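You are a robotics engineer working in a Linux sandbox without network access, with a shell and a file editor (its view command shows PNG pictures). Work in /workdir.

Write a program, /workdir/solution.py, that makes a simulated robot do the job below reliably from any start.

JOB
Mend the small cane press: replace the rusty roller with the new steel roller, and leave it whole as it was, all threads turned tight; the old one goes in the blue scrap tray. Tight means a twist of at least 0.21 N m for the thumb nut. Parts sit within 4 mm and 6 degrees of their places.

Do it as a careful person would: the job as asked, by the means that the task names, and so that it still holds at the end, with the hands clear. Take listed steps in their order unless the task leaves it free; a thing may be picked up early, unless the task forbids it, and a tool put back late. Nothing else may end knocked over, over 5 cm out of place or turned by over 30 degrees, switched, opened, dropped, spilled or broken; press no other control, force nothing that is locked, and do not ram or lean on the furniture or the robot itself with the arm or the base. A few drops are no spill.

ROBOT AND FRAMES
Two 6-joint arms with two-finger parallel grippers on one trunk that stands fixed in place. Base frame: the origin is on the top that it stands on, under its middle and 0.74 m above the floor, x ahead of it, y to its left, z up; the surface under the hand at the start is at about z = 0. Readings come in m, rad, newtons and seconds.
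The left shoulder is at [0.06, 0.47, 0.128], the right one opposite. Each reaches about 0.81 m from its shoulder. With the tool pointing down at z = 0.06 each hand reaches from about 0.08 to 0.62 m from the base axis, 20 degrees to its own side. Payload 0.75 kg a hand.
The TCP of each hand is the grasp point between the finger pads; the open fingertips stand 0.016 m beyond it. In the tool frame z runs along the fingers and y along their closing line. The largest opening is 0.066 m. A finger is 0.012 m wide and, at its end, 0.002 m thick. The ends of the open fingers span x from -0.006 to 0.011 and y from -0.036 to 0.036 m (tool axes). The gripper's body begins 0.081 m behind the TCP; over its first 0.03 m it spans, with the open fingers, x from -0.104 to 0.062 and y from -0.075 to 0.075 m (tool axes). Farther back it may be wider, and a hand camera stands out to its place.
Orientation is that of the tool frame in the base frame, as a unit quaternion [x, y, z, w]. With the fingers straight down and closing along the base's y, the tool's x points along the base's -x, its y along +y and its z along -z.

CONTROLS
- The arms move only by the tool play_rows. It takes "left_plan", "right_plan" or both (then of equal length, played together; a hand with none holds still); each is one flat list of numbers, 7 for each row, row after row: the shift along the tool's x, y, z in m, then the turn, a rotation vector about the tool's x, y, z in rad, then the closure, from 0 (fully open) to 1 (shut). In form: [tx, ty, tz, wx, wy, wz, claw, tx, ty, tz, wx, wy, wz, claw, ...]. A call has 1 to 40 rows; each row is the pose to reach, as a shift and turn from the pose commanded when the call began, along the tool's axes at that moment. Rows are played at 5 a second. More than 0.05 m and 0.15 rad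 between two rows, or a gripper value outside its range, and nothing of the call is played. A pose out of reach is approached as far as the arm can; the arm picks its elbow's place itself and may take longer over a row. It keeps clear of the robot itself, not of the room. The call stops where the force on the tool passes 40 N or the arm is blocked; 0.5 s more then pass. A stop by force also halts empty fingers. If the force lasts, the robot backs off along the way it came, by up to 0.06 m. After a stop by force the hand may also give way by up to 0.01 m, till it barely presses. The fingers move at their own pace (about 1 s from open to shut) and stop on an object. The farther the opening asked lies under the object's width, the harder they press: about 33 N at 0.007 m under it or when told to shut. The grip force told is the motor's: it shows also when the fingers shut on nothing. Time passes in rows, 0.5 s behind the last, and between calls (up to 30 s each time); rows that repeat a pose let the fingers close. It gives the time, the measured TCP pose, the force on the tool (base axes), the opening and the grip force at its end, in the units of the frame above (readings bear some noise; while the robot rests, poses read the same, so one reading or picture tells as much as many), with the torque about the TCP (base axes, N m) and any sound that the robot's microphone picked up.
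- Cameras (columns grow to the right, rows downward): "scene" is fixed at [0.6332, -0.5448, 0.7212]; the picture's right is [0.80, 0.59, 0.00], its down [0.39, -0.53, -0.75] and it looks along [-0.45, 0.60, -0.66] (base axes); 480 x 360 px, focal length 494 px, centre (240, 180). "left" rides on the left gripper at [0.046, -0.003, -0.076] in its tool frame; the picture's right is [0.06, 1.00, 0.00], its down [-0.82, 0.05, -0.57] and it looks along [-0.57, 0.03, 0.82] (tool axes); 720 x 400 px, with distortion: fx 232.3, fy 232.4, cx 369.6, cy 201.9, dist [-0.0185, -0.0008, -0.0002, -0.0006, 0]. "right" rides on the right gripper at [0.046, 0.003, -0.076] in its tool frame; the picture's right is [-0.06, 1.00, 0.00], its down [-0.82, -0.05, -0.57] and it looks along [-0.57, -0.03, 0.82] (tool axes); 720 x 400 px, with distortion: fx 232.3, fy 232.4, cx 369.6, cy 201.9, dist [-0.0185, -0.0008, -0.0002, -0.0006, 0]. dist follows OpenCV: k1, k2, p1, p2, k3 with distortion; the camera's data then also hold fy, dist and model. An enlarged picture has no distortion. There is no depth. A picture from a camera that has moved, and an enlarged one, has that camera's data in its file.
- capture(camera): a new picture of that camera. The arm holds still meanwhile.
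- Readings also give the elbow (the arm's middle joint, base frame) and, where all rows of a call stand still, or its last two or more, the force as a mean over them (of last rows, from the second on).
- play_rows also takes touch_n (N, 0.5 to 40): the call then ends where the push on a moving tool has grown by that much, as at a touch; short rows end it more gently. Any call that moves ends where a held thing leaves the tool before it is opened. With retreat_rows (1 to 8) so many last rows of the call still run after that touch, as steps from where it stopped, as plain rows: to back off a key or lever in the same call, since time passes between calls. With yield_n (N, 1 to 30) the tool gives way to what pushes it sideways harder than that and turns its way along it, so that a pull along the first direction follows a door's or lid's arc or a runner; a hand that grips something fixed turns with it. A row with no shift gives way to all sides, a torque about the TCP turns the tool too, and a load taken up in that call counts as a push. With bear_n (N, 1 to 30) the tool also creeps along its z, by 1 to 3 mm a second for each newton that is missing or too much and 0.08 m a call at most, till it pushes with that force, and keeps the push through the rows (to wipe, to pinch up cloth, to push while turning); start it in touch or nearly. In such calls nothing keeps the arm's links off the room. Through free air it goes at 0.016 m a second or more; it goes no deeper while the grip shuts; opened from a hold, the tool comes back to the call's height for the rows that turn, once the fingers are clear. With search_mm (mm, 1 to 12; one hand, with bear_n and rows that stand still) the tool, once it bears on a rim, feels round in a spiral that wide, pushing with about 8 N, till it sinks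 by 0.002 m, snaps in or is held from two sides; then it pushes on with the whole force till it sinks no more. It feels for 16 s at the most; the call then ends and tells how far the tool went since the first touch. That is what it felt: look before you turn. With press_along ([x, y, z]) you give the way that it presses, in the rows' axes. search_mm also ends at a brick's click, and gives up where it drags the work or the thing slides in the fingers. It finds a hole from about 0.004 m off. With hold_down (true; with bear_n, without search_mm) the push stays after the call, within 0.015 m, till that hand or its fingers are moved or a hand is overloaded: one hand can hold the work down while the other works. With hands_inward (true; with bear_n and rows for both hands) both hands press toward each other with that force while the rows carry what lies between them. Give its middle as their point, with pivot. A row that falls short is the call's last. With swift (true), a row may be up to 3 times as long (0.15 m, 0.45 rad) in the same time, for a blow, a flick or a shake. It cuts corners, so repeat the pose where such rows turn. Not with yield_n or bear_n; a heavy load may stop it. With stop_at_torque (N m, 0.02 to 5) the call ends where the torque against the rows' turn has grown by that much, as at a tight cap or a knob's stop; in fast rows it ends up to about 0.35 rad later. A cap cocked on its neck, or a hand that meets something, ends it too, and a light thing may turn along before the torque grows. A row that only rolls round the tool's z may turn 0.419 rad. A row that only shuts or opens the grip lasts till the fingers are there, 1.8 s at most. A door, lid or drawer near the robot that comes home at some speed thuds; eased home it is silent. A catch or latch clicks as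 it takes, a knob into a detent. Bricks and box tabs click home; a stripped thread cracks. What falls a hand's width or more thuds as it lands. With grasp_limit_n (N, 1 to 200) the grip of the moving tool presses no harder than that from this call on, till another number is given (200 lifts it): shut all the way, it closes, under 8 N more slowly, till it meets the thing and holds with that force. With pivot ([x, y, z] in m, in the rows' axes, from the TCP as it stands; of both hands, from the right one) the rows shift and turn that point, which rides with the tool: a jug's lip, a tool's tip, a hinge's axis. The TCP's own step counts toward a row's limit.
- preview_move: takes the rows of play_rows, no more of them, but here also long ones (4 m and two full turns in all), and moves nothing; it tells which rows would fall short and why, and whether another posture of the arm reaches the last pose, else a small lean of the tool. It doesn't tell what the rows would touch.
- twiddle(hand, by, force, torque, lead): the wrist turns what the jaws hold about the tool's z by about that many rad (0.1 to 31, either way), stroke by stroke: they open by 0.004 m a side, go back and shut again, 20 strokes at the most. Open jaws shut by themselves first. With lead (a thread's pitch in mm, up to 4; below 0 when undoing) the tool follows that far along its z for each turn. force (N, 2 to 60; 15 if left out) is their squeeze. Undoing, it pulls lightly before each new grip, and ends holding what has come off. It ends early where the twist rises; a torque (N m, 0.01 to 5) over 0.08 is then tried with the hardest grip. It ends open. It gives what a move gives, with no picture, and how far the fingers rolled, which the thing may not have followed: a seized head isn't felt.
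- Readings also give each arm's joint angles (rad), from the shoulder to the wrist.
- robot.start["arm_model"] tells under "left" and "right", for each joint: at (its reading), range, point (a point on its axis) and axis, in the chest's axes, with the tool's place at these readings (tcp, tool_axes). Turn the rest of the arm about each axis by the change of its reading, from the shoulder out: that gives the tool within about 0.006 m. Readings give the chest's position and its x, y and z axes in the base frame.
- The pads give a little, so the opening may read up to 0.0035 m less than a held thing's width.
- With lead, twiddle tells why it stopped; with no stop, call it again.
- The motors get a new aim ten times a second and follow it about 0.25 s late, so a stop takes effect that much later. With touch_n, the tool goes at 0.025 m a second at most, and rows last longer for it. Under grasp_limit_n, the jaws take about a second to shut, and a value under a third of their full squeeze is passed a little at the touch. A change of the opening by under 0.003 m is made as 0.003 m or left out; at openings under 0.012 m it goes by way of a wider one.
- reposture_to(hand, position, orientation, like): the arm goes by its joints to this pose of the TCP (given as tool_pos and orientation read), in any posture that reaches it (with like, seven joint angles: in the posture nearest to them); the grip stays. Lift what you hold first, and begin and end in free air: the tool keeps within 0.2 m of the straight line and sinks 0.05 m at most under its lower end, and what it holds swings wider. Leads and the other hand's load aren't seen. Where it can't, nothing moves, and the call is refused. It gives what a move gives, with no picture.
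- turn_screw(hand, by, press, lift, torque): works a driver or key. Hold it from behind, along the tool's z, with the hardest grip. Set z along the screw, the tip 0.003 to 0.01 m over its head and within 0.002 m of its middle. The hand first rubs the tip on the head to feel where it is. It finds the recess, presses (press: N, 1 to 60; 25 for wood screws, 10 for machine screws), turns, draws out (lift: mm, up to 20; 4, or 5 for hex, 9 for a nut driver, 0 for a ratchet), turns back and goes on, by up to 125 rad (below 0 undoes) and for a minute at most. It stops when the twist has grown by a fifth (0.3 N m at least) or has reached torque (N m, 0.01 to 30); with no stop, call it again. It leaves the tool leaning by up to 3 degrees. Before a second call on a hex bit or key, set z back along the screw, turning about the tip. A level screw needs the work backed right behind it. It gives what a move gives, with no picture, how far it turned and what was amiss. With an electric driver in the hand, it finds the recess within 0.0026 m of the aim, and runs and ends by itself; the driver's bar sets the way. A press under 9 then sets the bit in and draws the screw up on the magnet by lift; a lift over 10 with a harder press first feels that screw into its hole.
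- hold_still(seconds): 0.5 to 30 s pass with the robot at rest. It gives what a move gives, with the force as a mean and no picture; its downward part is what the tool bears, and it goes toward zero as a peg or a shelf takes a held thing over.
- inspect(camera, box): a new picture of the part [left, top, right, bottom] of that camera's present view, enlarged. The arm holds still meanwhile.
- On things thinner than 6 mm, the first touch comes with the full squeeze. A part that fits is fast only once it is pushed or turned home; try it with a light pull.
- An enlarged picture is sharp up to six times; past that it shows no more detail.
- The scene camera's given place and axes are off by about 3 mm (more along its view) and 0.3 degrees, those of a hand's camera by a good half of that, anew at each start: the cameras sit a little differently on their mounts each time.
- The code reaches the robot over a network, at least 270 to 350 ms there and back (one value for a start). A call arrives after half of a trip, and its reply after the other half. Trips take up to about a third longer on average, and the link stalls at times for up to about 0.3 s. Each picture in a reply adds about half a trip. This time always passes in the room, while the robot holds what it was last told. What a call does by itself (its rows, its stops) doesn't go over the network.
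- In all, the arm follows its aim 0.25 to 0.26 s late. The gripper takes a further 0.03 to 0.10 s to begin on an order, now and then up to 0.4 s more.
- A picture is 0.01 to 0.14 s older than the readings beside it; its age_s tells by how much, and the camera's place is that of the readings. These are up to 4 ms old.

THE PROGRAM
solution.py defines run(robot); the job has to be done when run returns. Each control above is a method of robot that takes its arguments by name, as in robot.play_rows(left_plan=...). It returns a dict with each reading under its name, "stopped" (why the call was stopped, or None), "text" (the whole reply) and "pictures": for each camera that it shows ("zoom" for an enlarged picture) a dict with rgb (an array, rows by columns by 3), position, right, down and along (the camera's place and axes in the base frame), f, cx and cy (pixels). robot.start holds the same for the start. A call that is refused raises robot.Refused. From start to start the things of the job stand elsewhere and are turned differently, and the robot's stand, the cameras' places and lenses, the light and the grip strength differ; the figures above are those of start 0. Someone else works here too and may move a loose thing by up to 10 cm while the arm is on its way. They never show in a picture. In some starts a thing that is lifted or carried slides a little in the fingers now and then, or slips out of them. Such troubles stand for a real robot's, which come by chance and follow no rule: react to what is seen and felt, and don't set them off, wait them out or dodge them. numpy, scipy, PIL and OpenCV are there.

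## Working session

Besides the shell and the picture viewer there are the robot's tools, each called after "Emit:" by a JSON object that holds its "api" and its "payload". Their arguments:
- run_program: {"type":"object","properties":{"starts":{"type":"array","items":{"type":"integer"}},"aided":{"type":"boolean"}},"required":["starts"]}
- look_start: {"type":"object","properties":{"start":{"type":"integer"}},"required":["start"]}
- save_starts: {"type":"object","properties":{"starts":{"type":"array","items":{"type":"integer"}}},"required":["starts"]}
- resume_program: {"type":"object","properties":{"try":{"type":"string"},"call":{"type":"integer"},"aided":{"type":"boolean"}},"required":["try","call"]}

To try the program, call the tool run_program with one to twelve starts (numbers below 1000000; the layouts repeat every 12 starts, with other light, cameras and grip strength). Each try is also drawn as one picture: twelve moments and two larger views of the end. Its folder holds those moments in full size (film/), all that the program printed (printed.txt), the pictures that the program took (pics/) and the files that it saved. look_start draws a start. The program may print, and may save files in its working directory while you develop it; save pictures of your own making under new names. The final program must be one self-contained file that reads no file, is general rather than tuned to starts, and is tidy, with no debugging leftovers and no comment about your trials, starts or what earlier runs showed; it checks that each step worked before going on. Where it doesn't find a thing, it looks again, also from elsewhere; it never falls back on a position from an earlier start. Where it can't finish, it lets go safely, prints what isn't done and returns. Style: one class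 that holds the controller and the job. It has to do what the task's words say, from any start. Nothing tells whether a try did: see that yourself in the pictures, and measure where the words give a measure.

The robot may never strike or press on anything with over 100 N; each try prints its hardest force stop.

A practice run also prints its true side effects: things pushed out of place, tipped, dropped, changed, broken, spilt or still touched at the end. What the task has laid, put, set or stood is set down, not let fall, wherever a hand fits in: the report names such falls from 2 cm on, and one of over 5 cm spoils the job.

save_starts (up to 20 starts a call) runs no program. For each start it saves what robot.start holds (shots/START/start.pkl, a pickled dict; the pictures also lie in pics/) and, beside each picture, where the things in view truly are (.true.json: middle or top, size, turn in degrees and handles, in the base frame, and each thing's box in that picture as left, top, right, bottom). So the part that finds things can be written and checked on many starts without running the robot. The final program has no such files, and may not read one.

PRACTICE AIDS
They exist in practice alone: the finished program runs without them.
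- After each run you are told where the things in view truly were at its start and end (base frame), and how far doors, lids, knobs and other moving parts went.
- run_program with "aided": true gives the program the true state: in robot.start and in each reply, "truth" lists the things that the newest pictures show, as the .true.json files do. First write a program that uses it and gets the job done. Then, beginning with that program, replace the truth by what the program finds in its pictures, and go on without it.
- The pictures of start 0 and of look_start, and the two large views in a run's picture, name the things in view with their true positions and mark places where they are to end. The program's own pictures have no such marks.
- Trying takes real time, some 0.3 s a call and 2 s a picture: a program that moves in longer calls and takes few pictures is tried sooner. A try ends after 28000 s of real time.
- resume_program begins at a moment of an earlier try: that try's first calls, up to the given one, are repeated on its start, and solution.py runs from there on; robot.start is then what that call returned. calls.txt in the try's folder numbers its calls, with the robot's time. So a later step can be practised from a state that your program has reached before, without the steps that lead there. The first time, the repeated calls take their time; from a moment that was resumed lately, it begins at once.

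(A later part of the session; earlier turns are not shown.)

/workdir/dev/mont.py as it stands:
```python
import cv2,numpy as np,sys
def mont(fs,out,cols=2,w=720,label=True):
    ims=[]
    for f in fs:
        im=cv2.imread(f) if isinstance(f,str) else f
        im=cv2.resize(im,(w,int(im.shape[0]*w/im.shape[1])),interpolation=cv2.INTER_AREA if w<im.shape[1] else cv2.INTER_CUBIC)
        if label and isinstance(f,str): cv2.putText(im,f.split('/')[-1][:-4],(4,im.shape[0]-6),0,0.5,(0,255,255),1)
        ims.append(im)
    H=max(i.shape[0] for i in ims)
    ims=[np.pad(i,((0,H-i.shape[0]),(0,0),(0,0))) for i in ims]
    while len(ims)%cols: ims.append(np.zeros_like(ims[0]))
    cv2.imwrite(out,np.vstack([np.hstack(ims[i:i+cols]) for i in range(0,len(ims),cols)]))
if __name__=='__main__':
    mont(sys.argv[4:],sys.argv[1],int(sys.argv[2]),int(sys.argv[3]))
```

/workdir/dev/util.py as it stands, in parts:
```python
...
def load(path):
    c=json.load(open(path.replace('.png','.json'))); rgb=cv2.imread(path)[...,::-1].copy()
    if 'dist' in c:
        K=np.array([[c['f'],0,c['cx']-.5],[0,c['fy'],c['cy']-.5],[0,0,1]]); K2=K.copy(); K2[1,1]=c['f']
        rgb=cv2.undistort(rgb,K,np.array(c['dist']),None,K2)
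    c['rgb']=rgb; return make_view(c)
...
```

```bash
cd /workdir/dev; wc -l *.py; cat a_core.py b_models.py
```

```text
  106 a_core.py
   72 b_models.py
   42 ba0.py
   44 base0.py
  174 c_vision.py
   61 d_arm.py
  186 e_ctl.py
   46 fitgeo.py
   42 geo0.py
   25 geo1.py
   16 geo2.py
   20 kin.py
   14 mont.py
   12 t1.py
   19 t2.py
   21 t3.py
   18 t4.py
   26 t5.py
   27 t6.py
   42 t7.py
    8 t8.py
    9 t9.py
   34 util.py
  101 vis0.py
   28 x_exp.py
   28 z_debug.py
 1221 total
"""Mend the cane press: swap the rusty roller for the new one and close the press again."""
from types import SimpleNamespace as Record

import cv2
import numpy as np
from scipy.spatial import ConvexHull
from scipy.spatial.transform import Rotation

MM, DEG = 1e-3, np.pi / 180


# ---------------------------------------------------------------- poses (4 x 4) and twists (shift, rotation vector)

def frame(position=(0, 0, 0), axes=None):
    pose = np.eye(4)
    pose[:3, 3] = position
    if axes is not None:
        pose[:3, :3] = axes
    return pose


def turn(axis, angle):
    return frame(axes=Rotation.from_euler(axis, angle).as_matrix())


def shift(x=0.0, y=0.0, z=0.0):
    return frame((x, y, z))


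def inverse(pose):
    return frame(-pose[:3, :3].T @ pose[:3, 3], pose[:3, :3].T)


def apply(pose, points):
    return np.asarray(points) @ pose[:3, :3].T + pose[:3, 3]


def from_twist(twist):
    return frame(twist[:3], Rotation.from_rotvec(twist[3:]).as_matrix())


def to_twist(pose):
    return np.r_[pose[:3, 3], Rotation.from_matrix(pose[:3, :3]).as_rotvec()]


def heading(pose):
    return np.arctan2(pose[1, 0], pose[0, 0])


def adjoint(pose):
    axes = pose[:3, :3]
    return np.block([[axes, np.cross(pose[:3, 3], axes.T).T], [np.zeros((3, 3)), axes]])


def spread(pose, millimetres, degrees):
    """Covariance of a pose that is unsure by so much along and about its own axes."""
    root = adjoint(pose) * np.r_[np.ones(3) * millimetres * MM, np.ones(3) * degrees * DEG]
    return root @ root.T


def carry(pose, covariance):
    return adjoint(pose) @ covariance @ adjoint(pose).T


# ---------------------------------------------------------------- shapes, as unions of convex solids given in mm

GREEN, DARK, BLUE, RUST, BRASS, STEEL, WOOD, PLAIN = range(8)


def box(x0, x1, y0, y1, z0, z1, radius=0):
    bevel = ((1, 0.414, 0.414), (0.414, 1, 0.414), (0.414, 0.414, 1)) if radius else ((0, 0, 0),)
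    return np.array([(x + sx * radius * (a - 1), y + sy * radius * (b - 1), z + sz * radius * (c - 1))
                     for x, sx in ((x0, -1), (x1, 1)) for y, sy in ((y0, -1), (y1, 1))
                     for z, sz in ((z0, -1), (z1, 1)) for a, b, c in bevel], float)


def rod(axis, centre, radius, start, end, sides=20):
    angle = np.arange(sides) * 2 * np.pi / sides
    ring = np.c_[np.cos(angle), np.sin(angle)] * radius * 2 / (1 + np.cos(np.pi / sides)) + centre
    return np.vstack([np.insert(ring, axis, a, 1) for a in (start, end)])


def slab(outline_xz, y0, y1):
    return np.array([(x, y, z) for x, z in outline_xz for y in (y0, y1)], float)


def shape(solids):
    """Planes and edges of (points, paint, weight of its edges) solids; one of weight 0 only hides."""
    planes, edges, normals, owner, corners = [], [], [], [], []
    for index, (points, _, _) in enumerate(solids):
        hull = ConvexHull(np.asarray(points) * MM)
        faces, first = hull.equations, sum(map(len, corners))
        planes.append(faces[np.unique(np.round(faces, 5) + 0.0, axis=0, return_index=True)[1]])
        for i, (triangle, neighbours) in enumerate(zip(hull.simplices, hull.neighbors)):
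            for corner, j in enumerate(neighbours):
                if j > i and faces[i, :3] @ faces[j, :3] < 0.9999:
                    edges.append(np.delete(triangle, corner) + first)
                    normals.append((faces[i, :3], faces[j, :3]))
                    owner.append(index)
        corners.append(hull.points)
    normals = np.array(normals)
    return Record(planes=np.vstack(planes), starts=np.cumsum([0] + [len(p) for p in planes[:-1]]), solids=corners,
                  corners=np.vstack(corners), edges=np.array(edges), normals=normals, owner=np.array(owner),
                  sharp=(normals[:, 0] * normals[:, 1]).sum(1) < 0.66, paint=np.array([s[1] for s in solids]),
                  weight=np.array([s[2] for s in solids], float))


def press_solids():
    """The frame of the press: z up from the table, y along the rollers toward the hand wheel."""
    solids = [(box(-60, 60, -85, 115, 0, 12, 2), GREEN, 1), (box(47.6, 49.6, -51.4, 51.4, 13, 35.4), PLAIN, 1),
              (box(-49.6, 47.6, -51.4, 51.4, 12, 35.3), PLAIN, 0), (rod(1, (-34, 55), 30, 94, 104, 12), GREEN, 0),
              (rod(1, (-34, 55), 9, 60, 100, 8), STEEL, 0), (rod(1, (-20, 72), 8, 100, 136, 8), DARK, 0),
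              (box(-12, 12, -107, -85, 0, 3), GREEN, 1), (box(-12, 12, 115, 137, 0, 3), GREEN, 1),
              (rod(2, (0, -97), 4.5, 3, 6, 12), STEEL, 1), (rod(2, (0, 127), 4.5, 3, 6, 12), STEEL, 1)]
    for side in (1, -1):
        faces = (52 * side, 64 * side)
        solids += [(slab([(-46, 12), (46, 12), (41.3, 60), (-41.3, 60)], *faces), GREEN, 1)]
        for s in (1, -1):
            solids += [(slab([(6.4 * s, 60), (41.3 * s, 60), (36 * s, 114), (6.4 * s, 114)], *faces), GREEN, 1),
                       (slab([(8.4 * s, 114), (36 * s, 114), (36 * s, 142), (8.4 * s, 142)], *faces), GREEN, 1)]
    return solids


def roller_solids(journal, paint, gear_paint):
    return [(rod(1, (0, 0), 22, -49, 49, 24), paint, 1), (rod(1, (0, 0), journal, -70.6, 68.8, 16), paint, 1),
            (rod(1, (0, 0), 24, 68.8, 78.2), gear_paint, 0.3)]


def bridge_solids():
    """The origin is the middle of the plate's upper face."""
    tongue = [(-5.4, -25.3), (5.4, -25.3), (7.7, -19), (-7.7, -19), (7.7, -8), (-7.7, -8)]
    return [(box(-36, 36, -72, 72, -8, 0), GREEN, 1), (box(-7.8, 7.8, -17.8, 17.8, -3, 26, 2.9), GREEN, 1),
            (slab(tongue, 52, 64), BRASS, 1), (slab(tongue, -64, -52), BRASS, 1)]


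def nut_solids():
    """The origin is the middle of the hub's foot."""
    return [(rod(2, (0, 0), 15, 9.3, 24), DARK, 0.5), (rod(2, (0, 0), 8.7, 0, 9.3), BRASS, 0.5),
            (rod(2, (0, 0), 4.2, 23, 24.05), PLAIN, 1)]


def moved(solids, x, y, z):
    return [(p + (x, y, z), paint, w) for p, paint, w in solids]


def rest_solids():
    """The origin is under its middle; x points to the notch of the new roller."""
    solids = [(box(-105, 105, -68, 68, 0, 5), WOOD, 1)]
    for rail in ((53, 63), (-63, -53)):
        solids += [(box(-100, 100, *rail, 5, 30), WOOD, 1)]
        solids += [(box(notch + 9 * s, notch + 20 * s, *rail, 30, 41), WOOD, 1) for notch in (-78, 0, 78) for s in (1, -1)]
    return solids


def tray_solids():
    arc = np.linspace(0, np.pi / 2, 4)
    return [(np.array([(sx * (55 - inset + 10 * np.cos(a)), sy * (90 - inset + 10 * np.sin(a)), z) for inset, z in ((4, 0), (0, 35))
                       for sx in (1, -1) for sy in (1, -1) for a in arc]), BLUE, 1)]


def fingers(gap):
    """The two fingers in the tool's frame."""
    wedge = ((14.8, (-1.9, 8.1), (0, 1.6)), (-35, (-20, 17.7), (5, 24.7)))
    root = ((-35, (-23, 24), (5, 26)), (-62, (-31, 28), (5, 28)))
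    return shape([(np.array([(x, side * (gap / MM / 2 + y), z) for z, xs, ys in part for x in xs for y in ys]), DARK, weight)
                  for side in (1, -1) for part, weight in ((wedge, 1), (root, 0))])


PARTS = {"new roller": roller_solids(6, STEEL, STEEL), "rusty roller": roller_solids(6, RUST, RUST),
         "top roller": roller_solids(8, DARK, BRASS), "bridge": bridge_solids(), "right nut": nut_solids(),
         "left nut": nut_solids(), "rest": rest_solids(), "tray": tray_solids()}
SEATS = {"new roller": (0, 0, 66), "rusty roller": (0, 0, 66), "top roller": (0, 0, 116), "bridge": (0, 0, 150),
         "right nut": (24, -58, 150), "left nut": (-24, 58, 150)}


def press_with(names):
    return shape(press_solids() + [solid for name in names for solid in moved(PARTS[name], *SEATS[name])])
```

```bash
cd /workdir/dev; cat c_vision.py d_arm.py
```

```text
# ---------------------------------------------------------------- finding a shape in a picture

def ramp(value, low, high):
    return np.clip((value - low) / (high - low), 0, 1)


def make_view(picture):
    """A picture without distortion, with its camera and one map for each telling paint."""
    rgb = np.asarray(picture["rgb"], np.float32) / 255
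    axes = np.array([picture["right"], picture["down"], picture["along"]], float).T
    colour = cv2.GaussianBlur(rgb, (0, 0), 0.6)
    red, green, blue = np.moveaxis(np.log(cv2.GaussianBlur(rgb, (0, 0), 1.0) + 0.04), 2, 0)
    is_green = ramp(green - np.maximum(red, blue), 0.04, 0.24)
    is_blue = ramp(blue - np.maximum(red, green), 0.10, 0.30)
    level = np.maximum(red, green) - np.percentile(red, 85)
    is_dark = ramp(-level, 0.45, 0.85) * (1 - is_green) * (1 - is_blue)
    is_rust = ramp(-level, 0.2, 0.6) * ramp(red - green, 0.2, 0.35)
    return Record(f=picture["f"], centre=np.array([picture["cx"], picture["cy"]]) - 0.5, size=np.array(rgb.shape[1::-1]),
                  pose=frame(picture["position"], Rotation.from_matrix(axes).as_matrix()), tone=np.sqrt(colour + 0.01),
                  cues=np.dstack([is_green, is_dark, is_blue, is_rust]).astype(np.float32), rgb=picture["rgb"])


def project(view, points):
    return points[..., :2] / np.maximum(points[..., 2:], 1e-3) * view.f + view.centre


def rays(view, pixels):
    return np.concatenate([(pixels - view.centre) / view.f, np.ones(pixels.shape[:-1] + (1,))], -1)


def sample(image, pixels):
    pixels = pixels.astype(np.float32)
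    return cv2.remap(image, pixels[..., 0], pixels[..., 1], cv2.INTER_LINEAR, borderMode=cv2.BORDER_REPLICATE)


def cast(scene, directions):
    """Depth, paint and normal of what each ray meets first among (shape, pose in the camera)."""
    depth, paint, normal = np.full(len(directions), 9.0), np.full(len(directions), -1), np.zeros((len(directions), 3))
    for body, pose in scene:
        normals = body.planes[:, :3] @ pose[:3, :3].T
        slope = (directions @ normals.T).astype(np.float32)
        slope[slope == 0] = 1e-9
        reach = (normals @ pose[:3, 3] - body.planes[:, 3]).astype(np.float32) / slope
        entries = np.where(slope < 0, reach, -9)
        enter = np.maximum.reduceat(entries, body.starts, 1)
        enter[(enter > np.minimum.reduceat(np.where(slope > 0, reach, 9), body.starts, 1)) | (enter < 0)] = 9
        first = enter.min(1)
        hit = first < depth
        depth[hit], paint[hit] = first[hit], body.paint[enter[hit].argmin(1)]
        normal[hit] = normals[np.abs(entries[hit] - first[hit, None]).argmin(1)]
    return depth, paint, normal


def outline(view, body, pose, others=(), count=500):
    """Points on the visible edges of a shape, with their normals in the picture and the paint on both sides."""
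    corners = apply(pose, body.corners)
    a, b = corners[body.edges[:, 0]], corners[body.edges[:, 1]]
    front = np.einsum("efk,ek->ef", body.normals @ pose[:3, :3].T, a) < 0
    drawn = (front[:, 0] != front[:, 1]) | (body.sharp & front.any(1))
    drawn &= (body.weight[body.owner] > 0) & (a[:, 2] > 0.01) & (b[:, 2] > 0.01)
    if not drawn.any():
        return None
    a, b, weight = a[drawn], b[drawn], body.weight[body.owner[drawn]]
    along = project(view, b) - project(view, a)
    length = np.hypot(*along.T) + 1e-9
    run = np.cumsum(np.minimum(length, 900))
    step = np.clip(run[-1] / (2 * count), 1.5, 4000 / count)
    marks = np.arange(0, run[-1], step)
    edge = np.searchsorted(run, marks)
    points = b[edge] + (a - b)[edge] * ((run[edge] - marks) / np.minimum(length, 900)[edge])[:, None]
    pixels = project(view, points)
    inside = (pixels > 3).all(1) & (pixels < view.size - 4).all(1)
    edge, points, pixels = edge[inside], points[inside], pixels[inside]
    normal = np.c_[-along[edge, 1], along[edge, 0]] / length[edge, None]
    probes = np.vstack([pixels, pixels - 2 * normal, pixels + 2 * normal])
    depth, paint, facing = (x.reshape((3, len(edge)) + x.shape[1:])
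                            for x in cast([(body, pose), *others], rays(view, probes)))
    slack = 0.0007 + points[:, 2] * 8 / view.f
    seen = (paint[1] != paint[2]) | ((facing[1] * facing[2]).sum(1) < 0.8) | (np.abs(depth[1] - depth[2]) > 3 * slack)
    seen &= (depth[0] > points[:, 2] - 0.0007) & (np.minimum(depth[1], depth[2]) > points[:, 2] - slack)
    if seen.sum() < 12:
        return None
    sign = (paint[2, seen, None] == np.arange(4)) * 1.0 - (paint[1, seen, None] == np.arange(4))
    plain = np.where(paint[1, seen] == paint[2, seen], 0.4, 1.0)
    return Record(points=points[seen], pixels=pixels[seen], normal=normal[seen], sign=sign, step=step,
                  weight=weight[edge[seen]] * plain)


def normal_jacobian(view, points, normal):
    """Pixels by which points move along their normals for each twist of the shape in the camera's frame."""
    slope = np.c_[normal, -(normal * points[:, :2]).sum(1) / points[:, 2]] * view.f / points[:, 2:]
    return np.c_[slope, np.cross(points, slope)]


def contrast(tone_step, cue_step, sign):
    """From 0 to 1: how much a step in the picture looks like the edge that is expected there."""
    plain = np.minimum(np.linalg.norm(tone_step, axis=-1) / 0.12, 1)
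    told = np.clip((cue_step * sign).sum(-1) * 1.5, -0.3, 1)
    return np.where(sign.any(-1), 0.35 * plain + 0.65 * told, 0.7 * plain)


def search(view, edges, covariance, tries=2500):
    """The twist within the covariance that lays the edges best on the picture, by a beam search from coarse to fine."""
    random = np.random.default_rng(1)
    rows = np.vstack([normal_jacobian(view, edges.points, np.tile(n, (len(edges.points), 1))) for n in np.eye(2)])
    motion = rows.T @ rows / len(rows)
    stiffness = np.linalg.inv(covariance)
    reach = np.sqrt(np.trace(motion @ covariance))
    extent = np.sqrt(np.linalg.eigvalsh(np.cov(edges.pixels.T))[0])
    scale = float(np.clip(min(reach / 2.5, extent / 2.5), 1.2, 10))
    twists = np.vstack([np.zeros(6), random.normal(size=(tries, 6)) @ np.linalg.cholesky(covariance).T * 1.2])
    while True:
        tone, cues = (cv2.GaussianBlur(m, (0, 0), 0.6 * scale) for m in (view.tone, view.cues))
        root = np.linalg.cholesky(np.linalg.inv(stiffness + 3 * motion / scale ** 2))
        for _ in range(3):
            moved = edges.points @ Rotation.from_rotvec(twists[:, 3:]).as_matrix().transpose(0, 2, 1)
            pixels = project(view, moved + twists[:, None, :3])
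            before, behind = pixels - scale * edges.normal, pixels + scale * edges.normal
            score = contrast(sample(tone, behind) - sample(tone, before), sample(cues, behind) - sample(cues, before),
                             edges.sign) @ edges.weight / edges.weight.sum()
            score -= 0.004 * np.einsum("ki,ij,kj->k", twists, stiffness, twists)
            beam = []
            for twist in twists[np.argsort(-score)[:300]]:
                if len(beam) < 12 and all((twist - b) @ motion @ (twist - b) > (0.5 * scale) ** 2 for b in beam):
                    beam.append(twist)
            parents = np.repeat(beam, np.r_[100, 50, np.full(10, 25)][:len(beam)], 0)
            twists = np.vstack([beam, parents + random.normal(size=parents.shape) @ root.T])
        if scale < 1.6:
            return beam[0]
        scale /= 1.6


def match(view, edges, reach):
    """For each edge point, how far along its normal the picture's edge lies, and how clear that is."""
    offsets = np.arange(-reach - 2, reach + 3)
    tangent = edges.normal[:, ::-1] * (1, -1)
    lines = [edges.pixels[:, None] + offsets[:, None] * edges.normal[:, None] + s * tangent[:, None] for s in (-1.5, 0, 1.5)]
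    tone, cues = (sum(sample(m, line) for line in lines) / 3 for m in (view.tone, view.cues))
    slope = np.linalg.norm(tone[:, 2:] - tone[:, :-2], axis=2)
    middle = slope[:, 1:-1]
    told = np.clip(((cues[:, 4:] - cues[:, :-4]) * edges.sign[:, None]).sum(2) * 1.5, -0.3, 1)
    merit = ((middle >= slope[:, :-2]) & (middle > slope[:, 2:])) * np.minimum(middle, 0.15) ** 0.7 * (0.4 + told)
    merit *= np.exp(-0.5 * (offsets[2:-2] / (0.6 * reach)) ** 2)
    index, best = np.arange(len(merit)), merit.argmax(1)
    left, peak, right = (slope[index, best + k] for k in range(3))
    offset = offsets[best + 2] + 0.5 * (left - right) / np.minimum(left - 2 * peak + right, -1e-6)
    clear = ramp(peak, 0.012, 0.06) * (merit[index, best] > 0)
    return np.where(clear > 0, offset, 0), clear


def locate(view, body, guess, covariance, others=(), tries=2500):
    """Pose of a shape in the camera's frame near a guess, with its covariance and the share of edges that fit."""
    edges = outline(view, body, guess, others, 160)
    if edges is None:
        return None
    pose = from_twist(search(view, edges, covariance, tries)) @ guess
    stiffness = np.linalg.inv(covariance)
    for reach in (5, 3, 2, 2):
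        edges = outline(view, body, pose, others)
        if edges is None:
            return None
        offset, clear = match(view, edges, reach)
        rows, strayed, step = normal_jacobian(view, edges.points, edges.normal), to_twist(pose @ inverse(guess)), np.zeros(6)
        for _ in range(4):
            miss = offset - rows @ step
            weight = edges.weight * clear / (1 + (miss / (0.35 * reach)) ** 2) ** 2 * min(edges.step / 6, 1)
            information = rows.T @ (rows * weight[:, None])
            step = np.linalg.solve(information + stiffness, rows.T @ (weight * offset) - stiffness @ strayed)
        pose = from_twist(step) @ pose
    fit = (edges.weight * ramp(clear, 0, 0.5) * (np.abs(miss) < 0.8)).sum() / edges.weight.sum()
    return Record(pose=pose, information=information / 4, covariance=np.linalg.inv(information / 4 + stiffness), fit=fit,
                  length=edges.weight.sum() * edges.step, edges=edges)


# ---------------------------------------------------------------- the arms

HANDS = ("left", "right")
JOINTS = [0, 1, 3, 4, 5, 6]
OPENING = 0.066
DEAD_BAND = np.array([4, 15, 9, 3, 4, 4]) * 1e-3


def hand_pose(position, facing, lean=0.0):
    """Fingers down with the camera looking toward facing; a lean makes it look more steeply down."""
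    return frame(position) @ turn("z", facing) @ frame(axes=np.diag([-1.0, 1, -1])) @ turn("y", lean)


def between(a, b, share):
    return a @ from_twist(to_twist(inverse(a) @ b) * share)


def make_arm(start, hand):
    model = start["arm_model"][hand]
    chest = frame(start["chest position"], np.array(start["chest axes"]).T)
    axes = np.array(model["axis"])[JOINTS] @ chest[:3, :3].T
    tool = chest @ frame(model["tcp"], Rotation.from_matrix(np.array(model["tool_axes"]).T).as_matrix())
    arm = Record(at=np.array(model["at"])[JOINTS], points=apply(chest, np.array(model["point"])[JOINTS]), tool=tool,
                 axes=axes / np.linalg.norm(axes, axis=1)[:, None], limits=np.array(model["range"])[JOINTS],
                 slack=np.zeros(6), band=DEAD_BAND.copy(), claw=0.0, seen=None, held=None, mounts=[])
    size = error_basis(arm, arm.at, np.eye(4), 0).shape[1]
    arm.errors, arm.doubt = np.zeros(size), np.eye(size)
    return arm


def chain(arm, angles):
    """Pose of the tool, pose of each joint, and the twist that each joint gives for one rad."""
    pose, joints, twists = np.eye(4), [], []
    for point, axis, turned in zip(arm.points, arm.axes, Rotation.from_rotvec(arm.axes * (angles - arm.at)[:, None]).as_matrix()):
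        joints.append(pose @ frame(point))
        twists.append(np.r_[np.cross(joints[-1][:3, 3], pose[:3, :3] @ axis), pose[:3, :3] @ axis])
        pose = pose @ frame(point - turned @ point, turned)
    return pose @ arm.tool, joints, np.array(twists).T


def solve_joints(arm, pose, angles):
    """Joint angles near the given ones that reach a pose, and whether they do so within their ranges."""
    for _ in range(30):
        tool, _, twists = chain(arm, angles)
        miss, rows = to_twist(inverse(tool) @ pose), adjoint(inverse(tool)) @ twists
        if np.abs(miss).max() < 2e-5:
            return angles, bool(((angles > arm.limits[:, 0] + 0.04) & (angles < arm.limits[:, 1] - 0.04)).all())
        step = np.linalg.solve(rows.T @ rows + 1e-5 * np.eye(6), rows.T @ miss)
        angles = angles + step / max(1, np.abs(step).max() / 0.5)
    return angles, False


def error_basis(arm, angles, mount, load):
    """How each unknown fault of the arm, at one standard deviation, twists the hand's camera in its own frame."""
    tool, joints, twists = chain(arm, angles)
    sag = twists.T @ np.r_[0, 0, -load, np.cross(tool[:3, 3], (0, 0, -load))]
    columns = [np.diag([0.012, 0.012, 0.002, 0.002, 0.002, 0.02]), twists * [0.02, 0.01, 0.01, 0.03, 0.03, 0.03],
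               twists * sag * 0.005] + [adjoint(joint) * np.repeat((0.0007, 0.003), 3) for joint in joints]
    return np.hstack([adjoint(inverse(tool @ mount)) @ np.hstack(columns), np.diag(np.repeat((0.0017, 0.003), 3))])
```

```bash
cd /workdir/dev; cat e_ctl.py z_debug.py x_exp.py build.sh
```

```text
# ---------------------------------------------------------------- the controller and the job

class PressMender:
    def __init__(self, robot):
        self.robot, self.reading = robot, robot.start
        self.arms = {hand: make_arm(robot.start, hand) for hand in HANDS}
        self.things = {name: Record(shape=shape(solids), pose=None) for name, solids in PARTS.items()}
        self.press, self.fitted = None, set(SEATS) - {"new roller"}
        self.scene_error = np.eye(4)
        for hand, arm in self.arms.items():
            arm.mounts.append(to_twist(inverse(self.read_tool(hand)) @ make_view(robot.start["pictures"][hand]).pose))
            arm.to_tool = inverse(self.mount(hand))

    # ------------------------------------------------------------ readings and where the hands truly are

    def call(self, control, **arguments):
        self.reading = {**self.reading, **getattr(self.robot, control)(**arguments)}
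        return self.reading

    def read_tool(self, hand):
        return frame(self.reading[hand + "_tool_pos"], Rotation.from_quat(self.reading[hand + "_orientation"]).as_matrix())

    def gap(self, hand):
        return self.reading[hand + "_finger_gap"]

    def mount(self, hand):
        return from_twist(np.mean(self.arms[hand].mounts, 0))

    def read_camera(self, hand):
        """A picture taken since the last move tells the pose more finely than the joints do."""
        arm = self.arms[hand]
        return self.read_tool(hand) @ self.mount(hand) if arm.seen is None else arm.seen

    def joints(self, hand):
        angles = np.array(self.reading[hand + "_joint angles"])[JOINTS]
        return solve_joints(self.arms[hand], self.read_camera(hand) @ inverse(self.mount(hand)), angles)[0]

    def basis(self, hand, angles):
        arm = self.arms[hand]
        return error_basis(arm, angles, self.mount(hand), WEIGHTS.get(arm.held, 0))

    def camera(self, hand):
        return self.read_camera(hand) @ from_twist(self.basis(hand, self.joints(hand)) @ self.arms[hand].errors)

    def camera_doubt(self, hand):
        basis = self.basis(hand, self.joints(hand))
        return basis @ self.arms[hand].doubt @ basis.T + spread(np.eye(4), 0.4, 0.1)

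    def tool(self, hand):
        return self.camera(hand) @ self.arms[hand].to_tool

    def aim(self, hand, pose, angles):
        """Joint angles at which the tool truly has a pose, and whether it is within reach."""
        arm, mount = self.arms[hand], self.mount(hand)
        for _ in range(2):
            error = from_twist(self.basis(hand, angles) @ arm.errors)
            angles, reached = solve_joints(arm, pose @ inverse(mount @ error @ arm.to_tool), angles)
        return angles, reached

    # ------------------------------------------------------------ moving

    def play(self, hand, poses, hold=1, **options):
        """Takes the tool through true poses, leading each joint by its dead band the way that it goes."""
        arm = self.arms[hand]
        start = angles = self.joints(hand)
        origin, slack, rows = inverse(chain(arm, start + arm.slack)[0]), arm.slack, []
        turning, way = start, np.zeros(6)
        for pose in poses:
            angles, reached = self.aim(hand, pose, angles)
            if not reached:
                raise RuntimeError(f"the {hand} hand cannot reach {pose[:3, 3].round(3)}")
            going = np.abs(angles - turning) > 0.0008
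            way, turning = np.where(going, np.sign(angles - turning), way), np.where(going, angles, turning)
            slack = np.where(way != 0, way * arm.band, slack)
            rows.append([*to_twist(origin @ chain(arm, angles + slack)[0]), arm.claw])
        before = self.read_tool(hand)
        reply = self.call("play_rows", **{hand + "_plan": np.ravel(rows + rows[-1:] * hold).tolist()}, **options)
        arm.seen = None
        ended = self.joints(hand)
        if reply["stopped"] or "out of reach" in reply["text"]:
            arm.slack = np.zeros(6)
        else:
            lead = angles + slack - ended
            arm.slack = np.where(way * (ended - start) > 0.002, way * arm.band, np.clip(lead, -arm.band, arm.band))
            arm.slack = np.where(np.abs(ended - start) > 0.02, slack, arm.slack)
        trace("play", hand, len(poses), "miss", twist_text(to_twist(inverse(poses[-1]) @ self.tool(hand))), "q", ((ended - angles) * 1e3).round(),
              "F", reply[hand + "_wrist_force"], reply["stopped"] or "")
        return reply

    def move(self, hand, pose, pace=0.03, hold=1, **options):
        """A straight move of pace metres a row at most."""
        while True:
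            start = self.tool(hand)
            twist = to_twist(inverse(start) @ pose)
            count = int(np.ceil(max(np.linalg.norm(twist[:3]) / pace, np.linalg.norm(twist[3:]) / min(4 * pace, 0.11), 1)))
            shares = np.arange(1, min(count, 40 - hold) + 1) / count
            reply = self.play(hand, [between(start, pose, share) for share in shares], hold, **options)
            if shares[-1] == 1 or reply["stopped"]:
                return reply

    def miss(self, hand, pose):
        twist = to_twist(inverse(pose) @ self.tool(hand))
        return np.linalg.norm(twist[:3]), np.linalg.norm(twist[3:])

    def settle(self, hand, pose, within=0.001, tries=5):
        """Corrects the tool's pose in free air till the friction of the joints leaves it close."""
        for _ in range(tries):
            distance, angle = self.miss(hand, pose)
            if distance < within and angle < within * 9:
                break
            self.move(hand, pose, 0.01, hold=2)

    def set_fingers(self, hand, opening, **options):
        arm = self.arms[hand]
        arm.claw = float(np.clip(1 - opening / OPENING, 0, 1))
        self.call("play_rows", **{hand + "_plan": [0, 0, 0, 0, 0, 0, arm.claw] * 3}, **options)
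        arm.seen = None

    # ------------------------------------------------------------ looking

    def look(self, camera, points):
        """An enlarged picture that holds the given points; its pose is where the camera truly is."""
        whole = self.robot.start["pictures"][camera]
        size = np.array(whole["rgb"].shape[1::-1])
        pose = self.camera(camera) if camera in HANDS else make_view(whole).pose @ self.scene_error
        lens = Record(f=whole["f"], centre=np.array([whole["cx"], whole["cy"]]))
        pixels = np.clip(project(lens, apply(inverse(pose), points)), 0, size)
        half = size / 2 * np.clip(((np.ptp(pixels, axis=0) + 24) / size).max(), 1 / 6, 0.9)
        middle = np.clip((pixels.min(0) + pixels.max(0)) / 2, half, size - half)
        window = np.r_[middle - half, middle + half].round().astype(int).tolist()
        view = make_view(self.call("inspect", camera=camera, box=window)["pictures"]["zoom"])
        if camera in HANDS:
            arm = self.arms[camera]
            if arm.seen is None:
                arm.mounts.append(to_twist(inverse(self.read_tool(camera)) @ view.pose))
            arm.seen = view.pose
            view.pose, view.doubt = self.camera(camera), self.camera_doubt(camera)
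        else:
            view.pose, view.doubt = view.pose @ self.scene_error, spread(np.eye(4), 2, 0.15)
        return view

    def hiding(self, view, *left_out):
        """What may stand before other things in a picture, as shapes with their poses in the camera's frame."""
        scene = [(fingers(self.gap(hand)), self.tool(hand)) for hand in HANDS]
        scene += [(thing.shape, self.place(name)) for name, thing in self.things.items()
                  if name not in left_out and name not in self.fitted and thing.pose is not None]
        if "press" not in left_out:
            scene.append((press_with(self.fitted), self.press))
        return [(body, inverse(view.pose) @ pose) for body, pose in scene]

    def place(self, name):
        holder = [hand for hand, arm in self.arms.items() if arm.held == name]
        return self.tool(holder[0]) @ self.things[name].pose if holder else self.things[name].pose

    def find_fingers(self, hand):
        """Measures where the camera sits on the hand."""
        arm, body = self.arms[hand], fingers(self.gap(hand))
        view = self.look(hand, apply(self.tool(hand), [(x, y, z) for x, z in ((12, 0.02 / MM), (-12, -10)) for y in (-42, 42)] * np.array(MM)))
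        found = locate(view, body, arm.to_tool, spread(np.eye(4), 1.7, 0.17))
        snap("fingers", view, found)
        if found is None or found.fit < 0.5:
            return False
        trace("fingers", hand, twist_text(to_twist(inverse(arm.to_tool) @ found.pose)), found.fit)
        arm.to_tool = found.pose
        return True

    def check_press(self, hand, view=None):
        """Learns the arm's faults from where the press appears to the hand's camera."""
        arm, body = self.arms[hand], press_with(self.fitted)
        view = view or self.look(hand, apply(self.press, body.corners))
        guess = inverse(view.pose) @ self.press
        found = locate(view, body, guess, 2 * view.doubt + spread(np.eye(4), 0.7, 0.2), self.hiding(view, "press"))
        snap("press", view, found)
        if found is None or found.fit < 0.5 or found.length < 300:
            trace("press not found", found and (found.fit, found.length))
            return False
        basis, surprise = self.basis(hand, self.joints(hand)), to_twist(guess @ inverse(found.pose))
        noise = found.covariance / 6 + spread(np.eye(4), 0.15, 0.04)
        gain = arm.doubt @ basis.T @ np.linalg.inv(basis @ arm.doubt @ basis.T + noise)
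        arm.errors, arm.doubt = arm.errors + gain @ surprise, arm.doubt - gain @ basis @ arm.doubt
        view.pose, view.doubt = self.camera(hand), self.camera_doubt(hand)
        trace("press", hand, "fit %.2f len %d" % (found.fit, found.length), "surprise at tool", twist_text(adjoint(inverse(arm.to_tool)) @ surprise))
        return True

WEIGHTS = {"new roller": 3, "rusty roller": 3, "top roller": 3, "bridge": 1}

import pickle, os
np.set_printoptions(precision=2, suppress=True, linewidth=200)
_n = [0, 0]
_log = open("trace.txt", "w")
def trace(*a):
    print(f"[{_n[1]}]", *a, file=_log, flush=True)
def twist_text(x):
    return f"{(x[:3]*1000).round(1)} {np.degrees(x[3:]).round(1)}"
def snap(name, view, *found):
    im = np.asarray(view.rgb)[..., ::-1].copy()
    for f, col in zip(found, ((255, 0, 255), (0, 255, 255), (255, 255, 0))):
        if f is not None:
            for u in f.edges.pixels: cv2.circle(im, tuple(np.round(u * 16).astype(int)), 12, col, -1, cv2.LINE_AA, 4)
            name += "_%02d" % (f.fit * 100)
    _n[0] += 1
    cv2.imwrite(f"s{_n[1]:03d}_{_n[0]:03d}_{name.replace(' ', '')}.jpg", im)
_call = PressMender.call
def _counted(self, control, **k):
    _n[1] += 1
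    r = _call(self, control, **k)
    if control not in ("play_rows", "inspect"): trace(control, k, [l for l in r["text"].split("\n") if not l.startswith(("left_", "right_", "chest", "time_s"))])
    if control == "inspect": pickle.dump({a: b for a, b in r.items() if a != "pictures"}, open(f"r{_n[1]:03d}.pkl", "wb"))
    return r
PressMender.call = _counted
def truth(self, name):
    out = [t for t in self.reading.get("truth", []) if t["name"] == name]
    return [(t["centre"], t["yaw"], t["tilt"]) for t in out]
def run(robot):
    m = PressMender(robot)
    T = {t['name']: t for t in robot.start['truth']}
    m.press = shift(*T['press bridge']['centre'][:2]); P = m.press
    at = lambda x, y, z: apply(P, np.array([x, y, z]) * MM)
    home = {h: hand_pose((0.28, 0.3 * s, 0.27), -s * 45 * DEG) for h, s in (("left", 1), ("right", -1))}
    for h in HANDS: m.move(h, home[h]); m.find_fingers(h)
    for h, s in (("right", -1), ("left", 1)):
        for p, f in (((0, 90 * s, 250), 90), ((60, 80 * s, 225), 130), ((-20, 80 * s, 225), 50), ((0, 130 * s, 200), 90)):
            m.move(h, hand_pose(at(*p), -s * f * DEG)); m.check_press(h)
        name = h + " nut"; seat = np.array(SEATS[name], float)
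        m.move(h, hand_pose(at(*seat + (0, 0, 60)), -s * 90 * DEG)); m.check_press(h)
        m.set_fingers(h, 0.048)
        G = hand_pose(at(*seat + (0, 0, 25)), -s * 90 * DEG)
        m.settle(h, shift(z=0.02) @ G); m.move(h, G, 0.008); m.settle(h, G); m.check_press(h); m.settle(h, G)
        for i in range(4):
            r = m.call("twiddle", hand=h, by=-25, lead=-1.25); m.arms[h].seen = None; m.arms[h].slack[:] = 0
            trace("after", twist_text(to_twist(inverse(G) @ m.tool(h))), m.gap(h), r[h + "_finger_force"], r["stopped"])
            m.look("scene", [at(*seat + d) for d in (-30, 40)]); trace(truth(m, "thumb nut"))
            if r[h + "_finger_force"] > 3: break
        m.arms[h].claw = 1.0
        m.move(h, shift(z=0.03) @ m.tool(h), 0.01); m.look(h, [at(*seat + d) for d in (-50, 60)])
        m.look("scene", [at(*seat + d) for d in (-30, 60)]); trace(truth(m, "thumb nut"), m.gap(h), m.tool(h)[:3, 3] * 1000)
        m.fitted.discard(name)
        Q = hand_pose(at(120, 100 * s, 220), -s * 90 * DEG); m.move(h, Q)
        m.move(h, shift(z=-0.17) @ Q); m.move(h, shift(z=-0.197) @ Q, 0.005)
        m.set_fingers(h, 0.05); m.move(h, shift(z=-0.12) @ Q); m.look(h, [at(120 + d, 100 * s + d, 0) for d in (-40, 40)]); trace(truth(m, "thumb nut"))
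        m.move(h, Q); m.move(h, home[h])
#!/bin/bash
cd /workdir/dev; cat a_core.py b_models.py c_vision.py d_arm.py e_ctl.py $(ls f_*.py 2>/dev/null) z_debug.py "$@" > ../solution.py; python3 -m py_compile ../solution.py
```

```bash
cd /workdir; cat runs/007_start9/calls.txt | cut -c1-250 | sed -n 28,50p; python3 - <<'E'
import pickle
for n in (34,36,38,40,76):
    r=pickle.load(open(f'runs/007_start9/r{n:03d}.pkl','rb'))
    print(n, r['time_s'], r['right_joint angles'], r['left_joint angles'], r['right_finger_gap'])
r=pickle.load(open('shots/9/start.pkl','rb'))
print(r['arm_model']['right']['range'])
E
python3 dev/mont.py /tmp/m.png 3 1800 runs/007_start9/pics/033_zoom.png runs/007_start9/pics/043_zoom.png runs/007_start9/pics/046_zoom.png runs/007_start9/pics/049_zoom.png runs/007_start9/pics/052_zoom.png runs/007_start9/pics/054_zoom.png runs/007_start9/pics/055_zoom.png runs/007_start9/pics/088_zoom.png runs/007_start9/pics/091_zoom.png
```

```text
28 44.2 s play_rows
29 45.7 s play_rows
30 47.1 s play_rows
31 48.6 s play_rows
32 50.0 s play_rows
33 135.1 s twiddle
34 135.5 s inspect
35 207.1 s twiddle
36 207.6 s inspect
37 276.2 s twiddle
38 276.6 s inspect
39 349.6 s twiddle
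40 350.0 s inspect
41 351.8 s play_rows
42 352.2 s inspect
43 352.7 s inspect
44 354.7 s play_rows
45 358.8 s play_rows
46 360.9 s play_rows
47 363.5 s play_rows
48 365.1 s play_rows
49 365.5 s inspect
50 367.6 s play_rows
34 135.1 [1.105, 0.176, 0.0, 1.548, -0.03, 1.435, -2.803] [0.67, -0.239, 0.0, 1.696, -0.002, 1.695, -0.122] 0.066
36 207.1 [1.107, 0.176, 0.0, 1.557, -0.042, 1.422, -3.058] [0.67, -0.239, 0.0, 1.696, -0.002, 1.695, -0.122] 0.0658
38 276.2 [1.11, 0.18, 0.0, 1.548, -0.038, 1.436, -2.672] [0.67, -0.239, 0.0, 1.696, -0.002, 1.695, -0.122] 0.0449
40 349.6 [1.112, 0.185, 0.0, 1.518, -0.042, 1.47, -2.264] [0.67, -0.239, 0.0, 1.696, -0.002, 1.695, -0.122] 0.066
76 456.7 [0.653, -0.279, 0.0, 1.702, -0.021, 1.719, -0.096] [1.274, 0.428, 0.0, 1.11, 0.014, 1.599, 2.737] 0.0499
[[-3.05433, 3.05433], [-1.81514, 1.22173], [0.0, 0.0], [0.03491, 3.10669], [-3.05433, 3.05433], [-1.8326, 2.19911], [-3.05433, 3.05433]]
```

View /tmp/m.png

```text
read_image /tmp/m.png failed: ret.returncode=1, ret.stderr=b'convert: the picture is 5400x4050 pixels; each side may be at most 4096\n'
```

```bash
cd /workdir; cat dev/mont.py; python3 dev/mont.py /tmp/m.png 3 600 runs/007_start9/pics/033_zoom.png runs/007_start9/pics/043_zoom.png runs/007_start9/pics/046_zoom.png runs/007_start9/pics/049_zoom.png runs/007_start9/pics/052_zoom.png runs/007_start9/pics/054_zoom.png runs/007_start9/pics/055_zoom.png runs/007_start9/pics/088_zoom.png runs/007_start9/pics/091_zoom.png
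```

```text
import cv2,numpy as np,sys
def mont(fs,out,cols=2,w=720,label=True):
    ims=[]
    for f in fs:
        im=cv2.imread(f) if isinstance(f,str) else f
        im=cv2.resize(im,(w,int(im.shape[0]*w/im.shape[1])),interpolation=cv2.INTER_AREA if w<im.shape[1] else cv2.INTER_CUBIC)
        if label and isinstance(f,str): cv2.putText(im,f.split('/')[-1][:-4],(4,im.shape[0]-6),0,0.5,(0,255,255),1)
        ims.append(im)
    H=max(i.shape[0] for i in ims)
    ims=[np.pad(i,((0,H-i.shape[0]),(0,0),(0,0))) for i in ims]
    while len(ims)%cols: ims.append(np.zeros_like(ims[0]))
    cv2.imwrite(out,np.vstack([np.hstack(ims[i:i+cols]) for i in range(0,len(ims),cols)]))
if __name__=='__main__':
    mont(sys.argv[4:],sys.argv[1],int(sys.argv[2]),int(sys.argv[3]))
```

View /tmp/m.png

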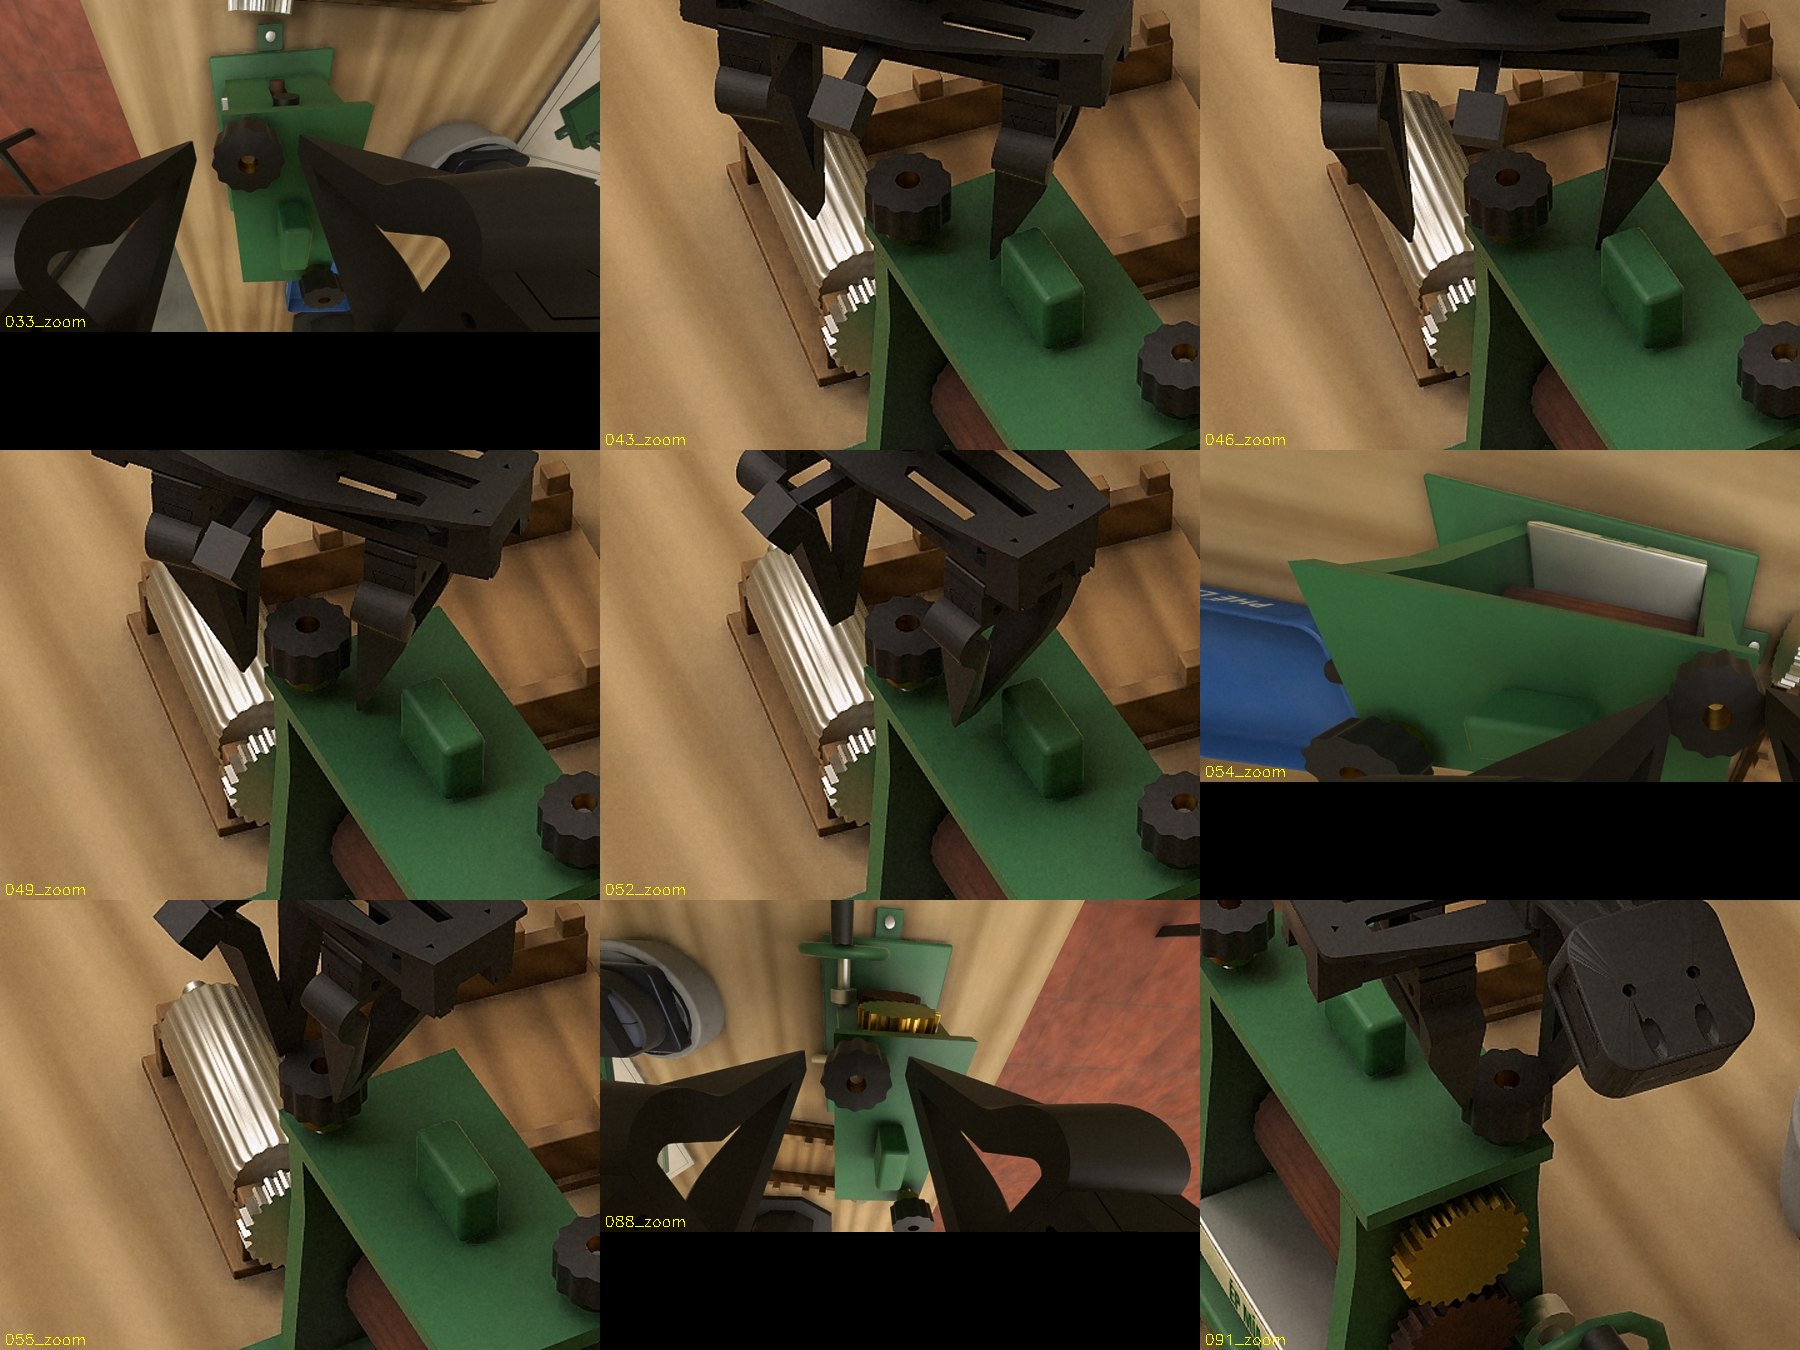

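```bash
cd /workdir; ls -l --time-style=full-iso runs/007_start9/*.pkl runs/007_start9/solution.py runs/007_start9/film.png | awk '{print $7,$9}'; nproc; cat runs/007_start9/printed.txt | tail -20; ls runs
```

```text
00:00:00.000000000 runs/007_start9/film.png
08:32:26.359758273 runs/007_start9/r002.pkl
08:32:30.357531180 runs/007_start9/r004.pkl
08:32:34.189417750 runs/007_start9/r006.pkl
08:32:39.870185115 runs/007_start9/r008.pkl
08:32:45.266340675 runs/007_start9/r010.pkl
08:32:48.989236433 runs/007_start9/r012.pkl
08:32:52.254850700 runs/007_start9/r014.pkl
08:33:19.065868311 runs/007_start9/r027.pkl
08:35:24.110040151 runs/007_start9/r034.pkl
08:36:52.555536895 runs/007_start9/r036.pkl
08:38:31.885733218 runs/007_start9/r038.pkl
08:40:14.641977406 runs/007_start9/r040.pkl
08:40:17.975838254 runs/007_start9/r042.pkl
08:40:19.642010107 runs/007_start9/r043.pkl
08:40:39.072889601 runs/007_start9/r049.pkl
08:40:49.109058106 runs/007_start9/r053.pkl
08:40:54.466067889 runs/007_start9/r055.pkl
08:40:59.649259192 runs/007_start9/r057.pkl
08:41:03.675321162 runs/007_start9/r059.pkl
08:41:07.977491522 runs/007_start9/r061.pkl
08:41:30.669390716 runs/007_start9/r074.pkl
08:42:40.310107338 runs/007_start9/r076.pkl
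08:42:46.146368185 runs/007_start9/r078.pkl
08:42:47.694879165 runs/007_start9/r079.pkl
08:43:11.020550801 runs/007_start9/r085.pkl
08:32:21.329093256 runs/007_start9/solution.py
2
002_start1
003_start0
003_start10
003_start7
004_start10
005_start9
006_start7
006_start9
007_start9
```

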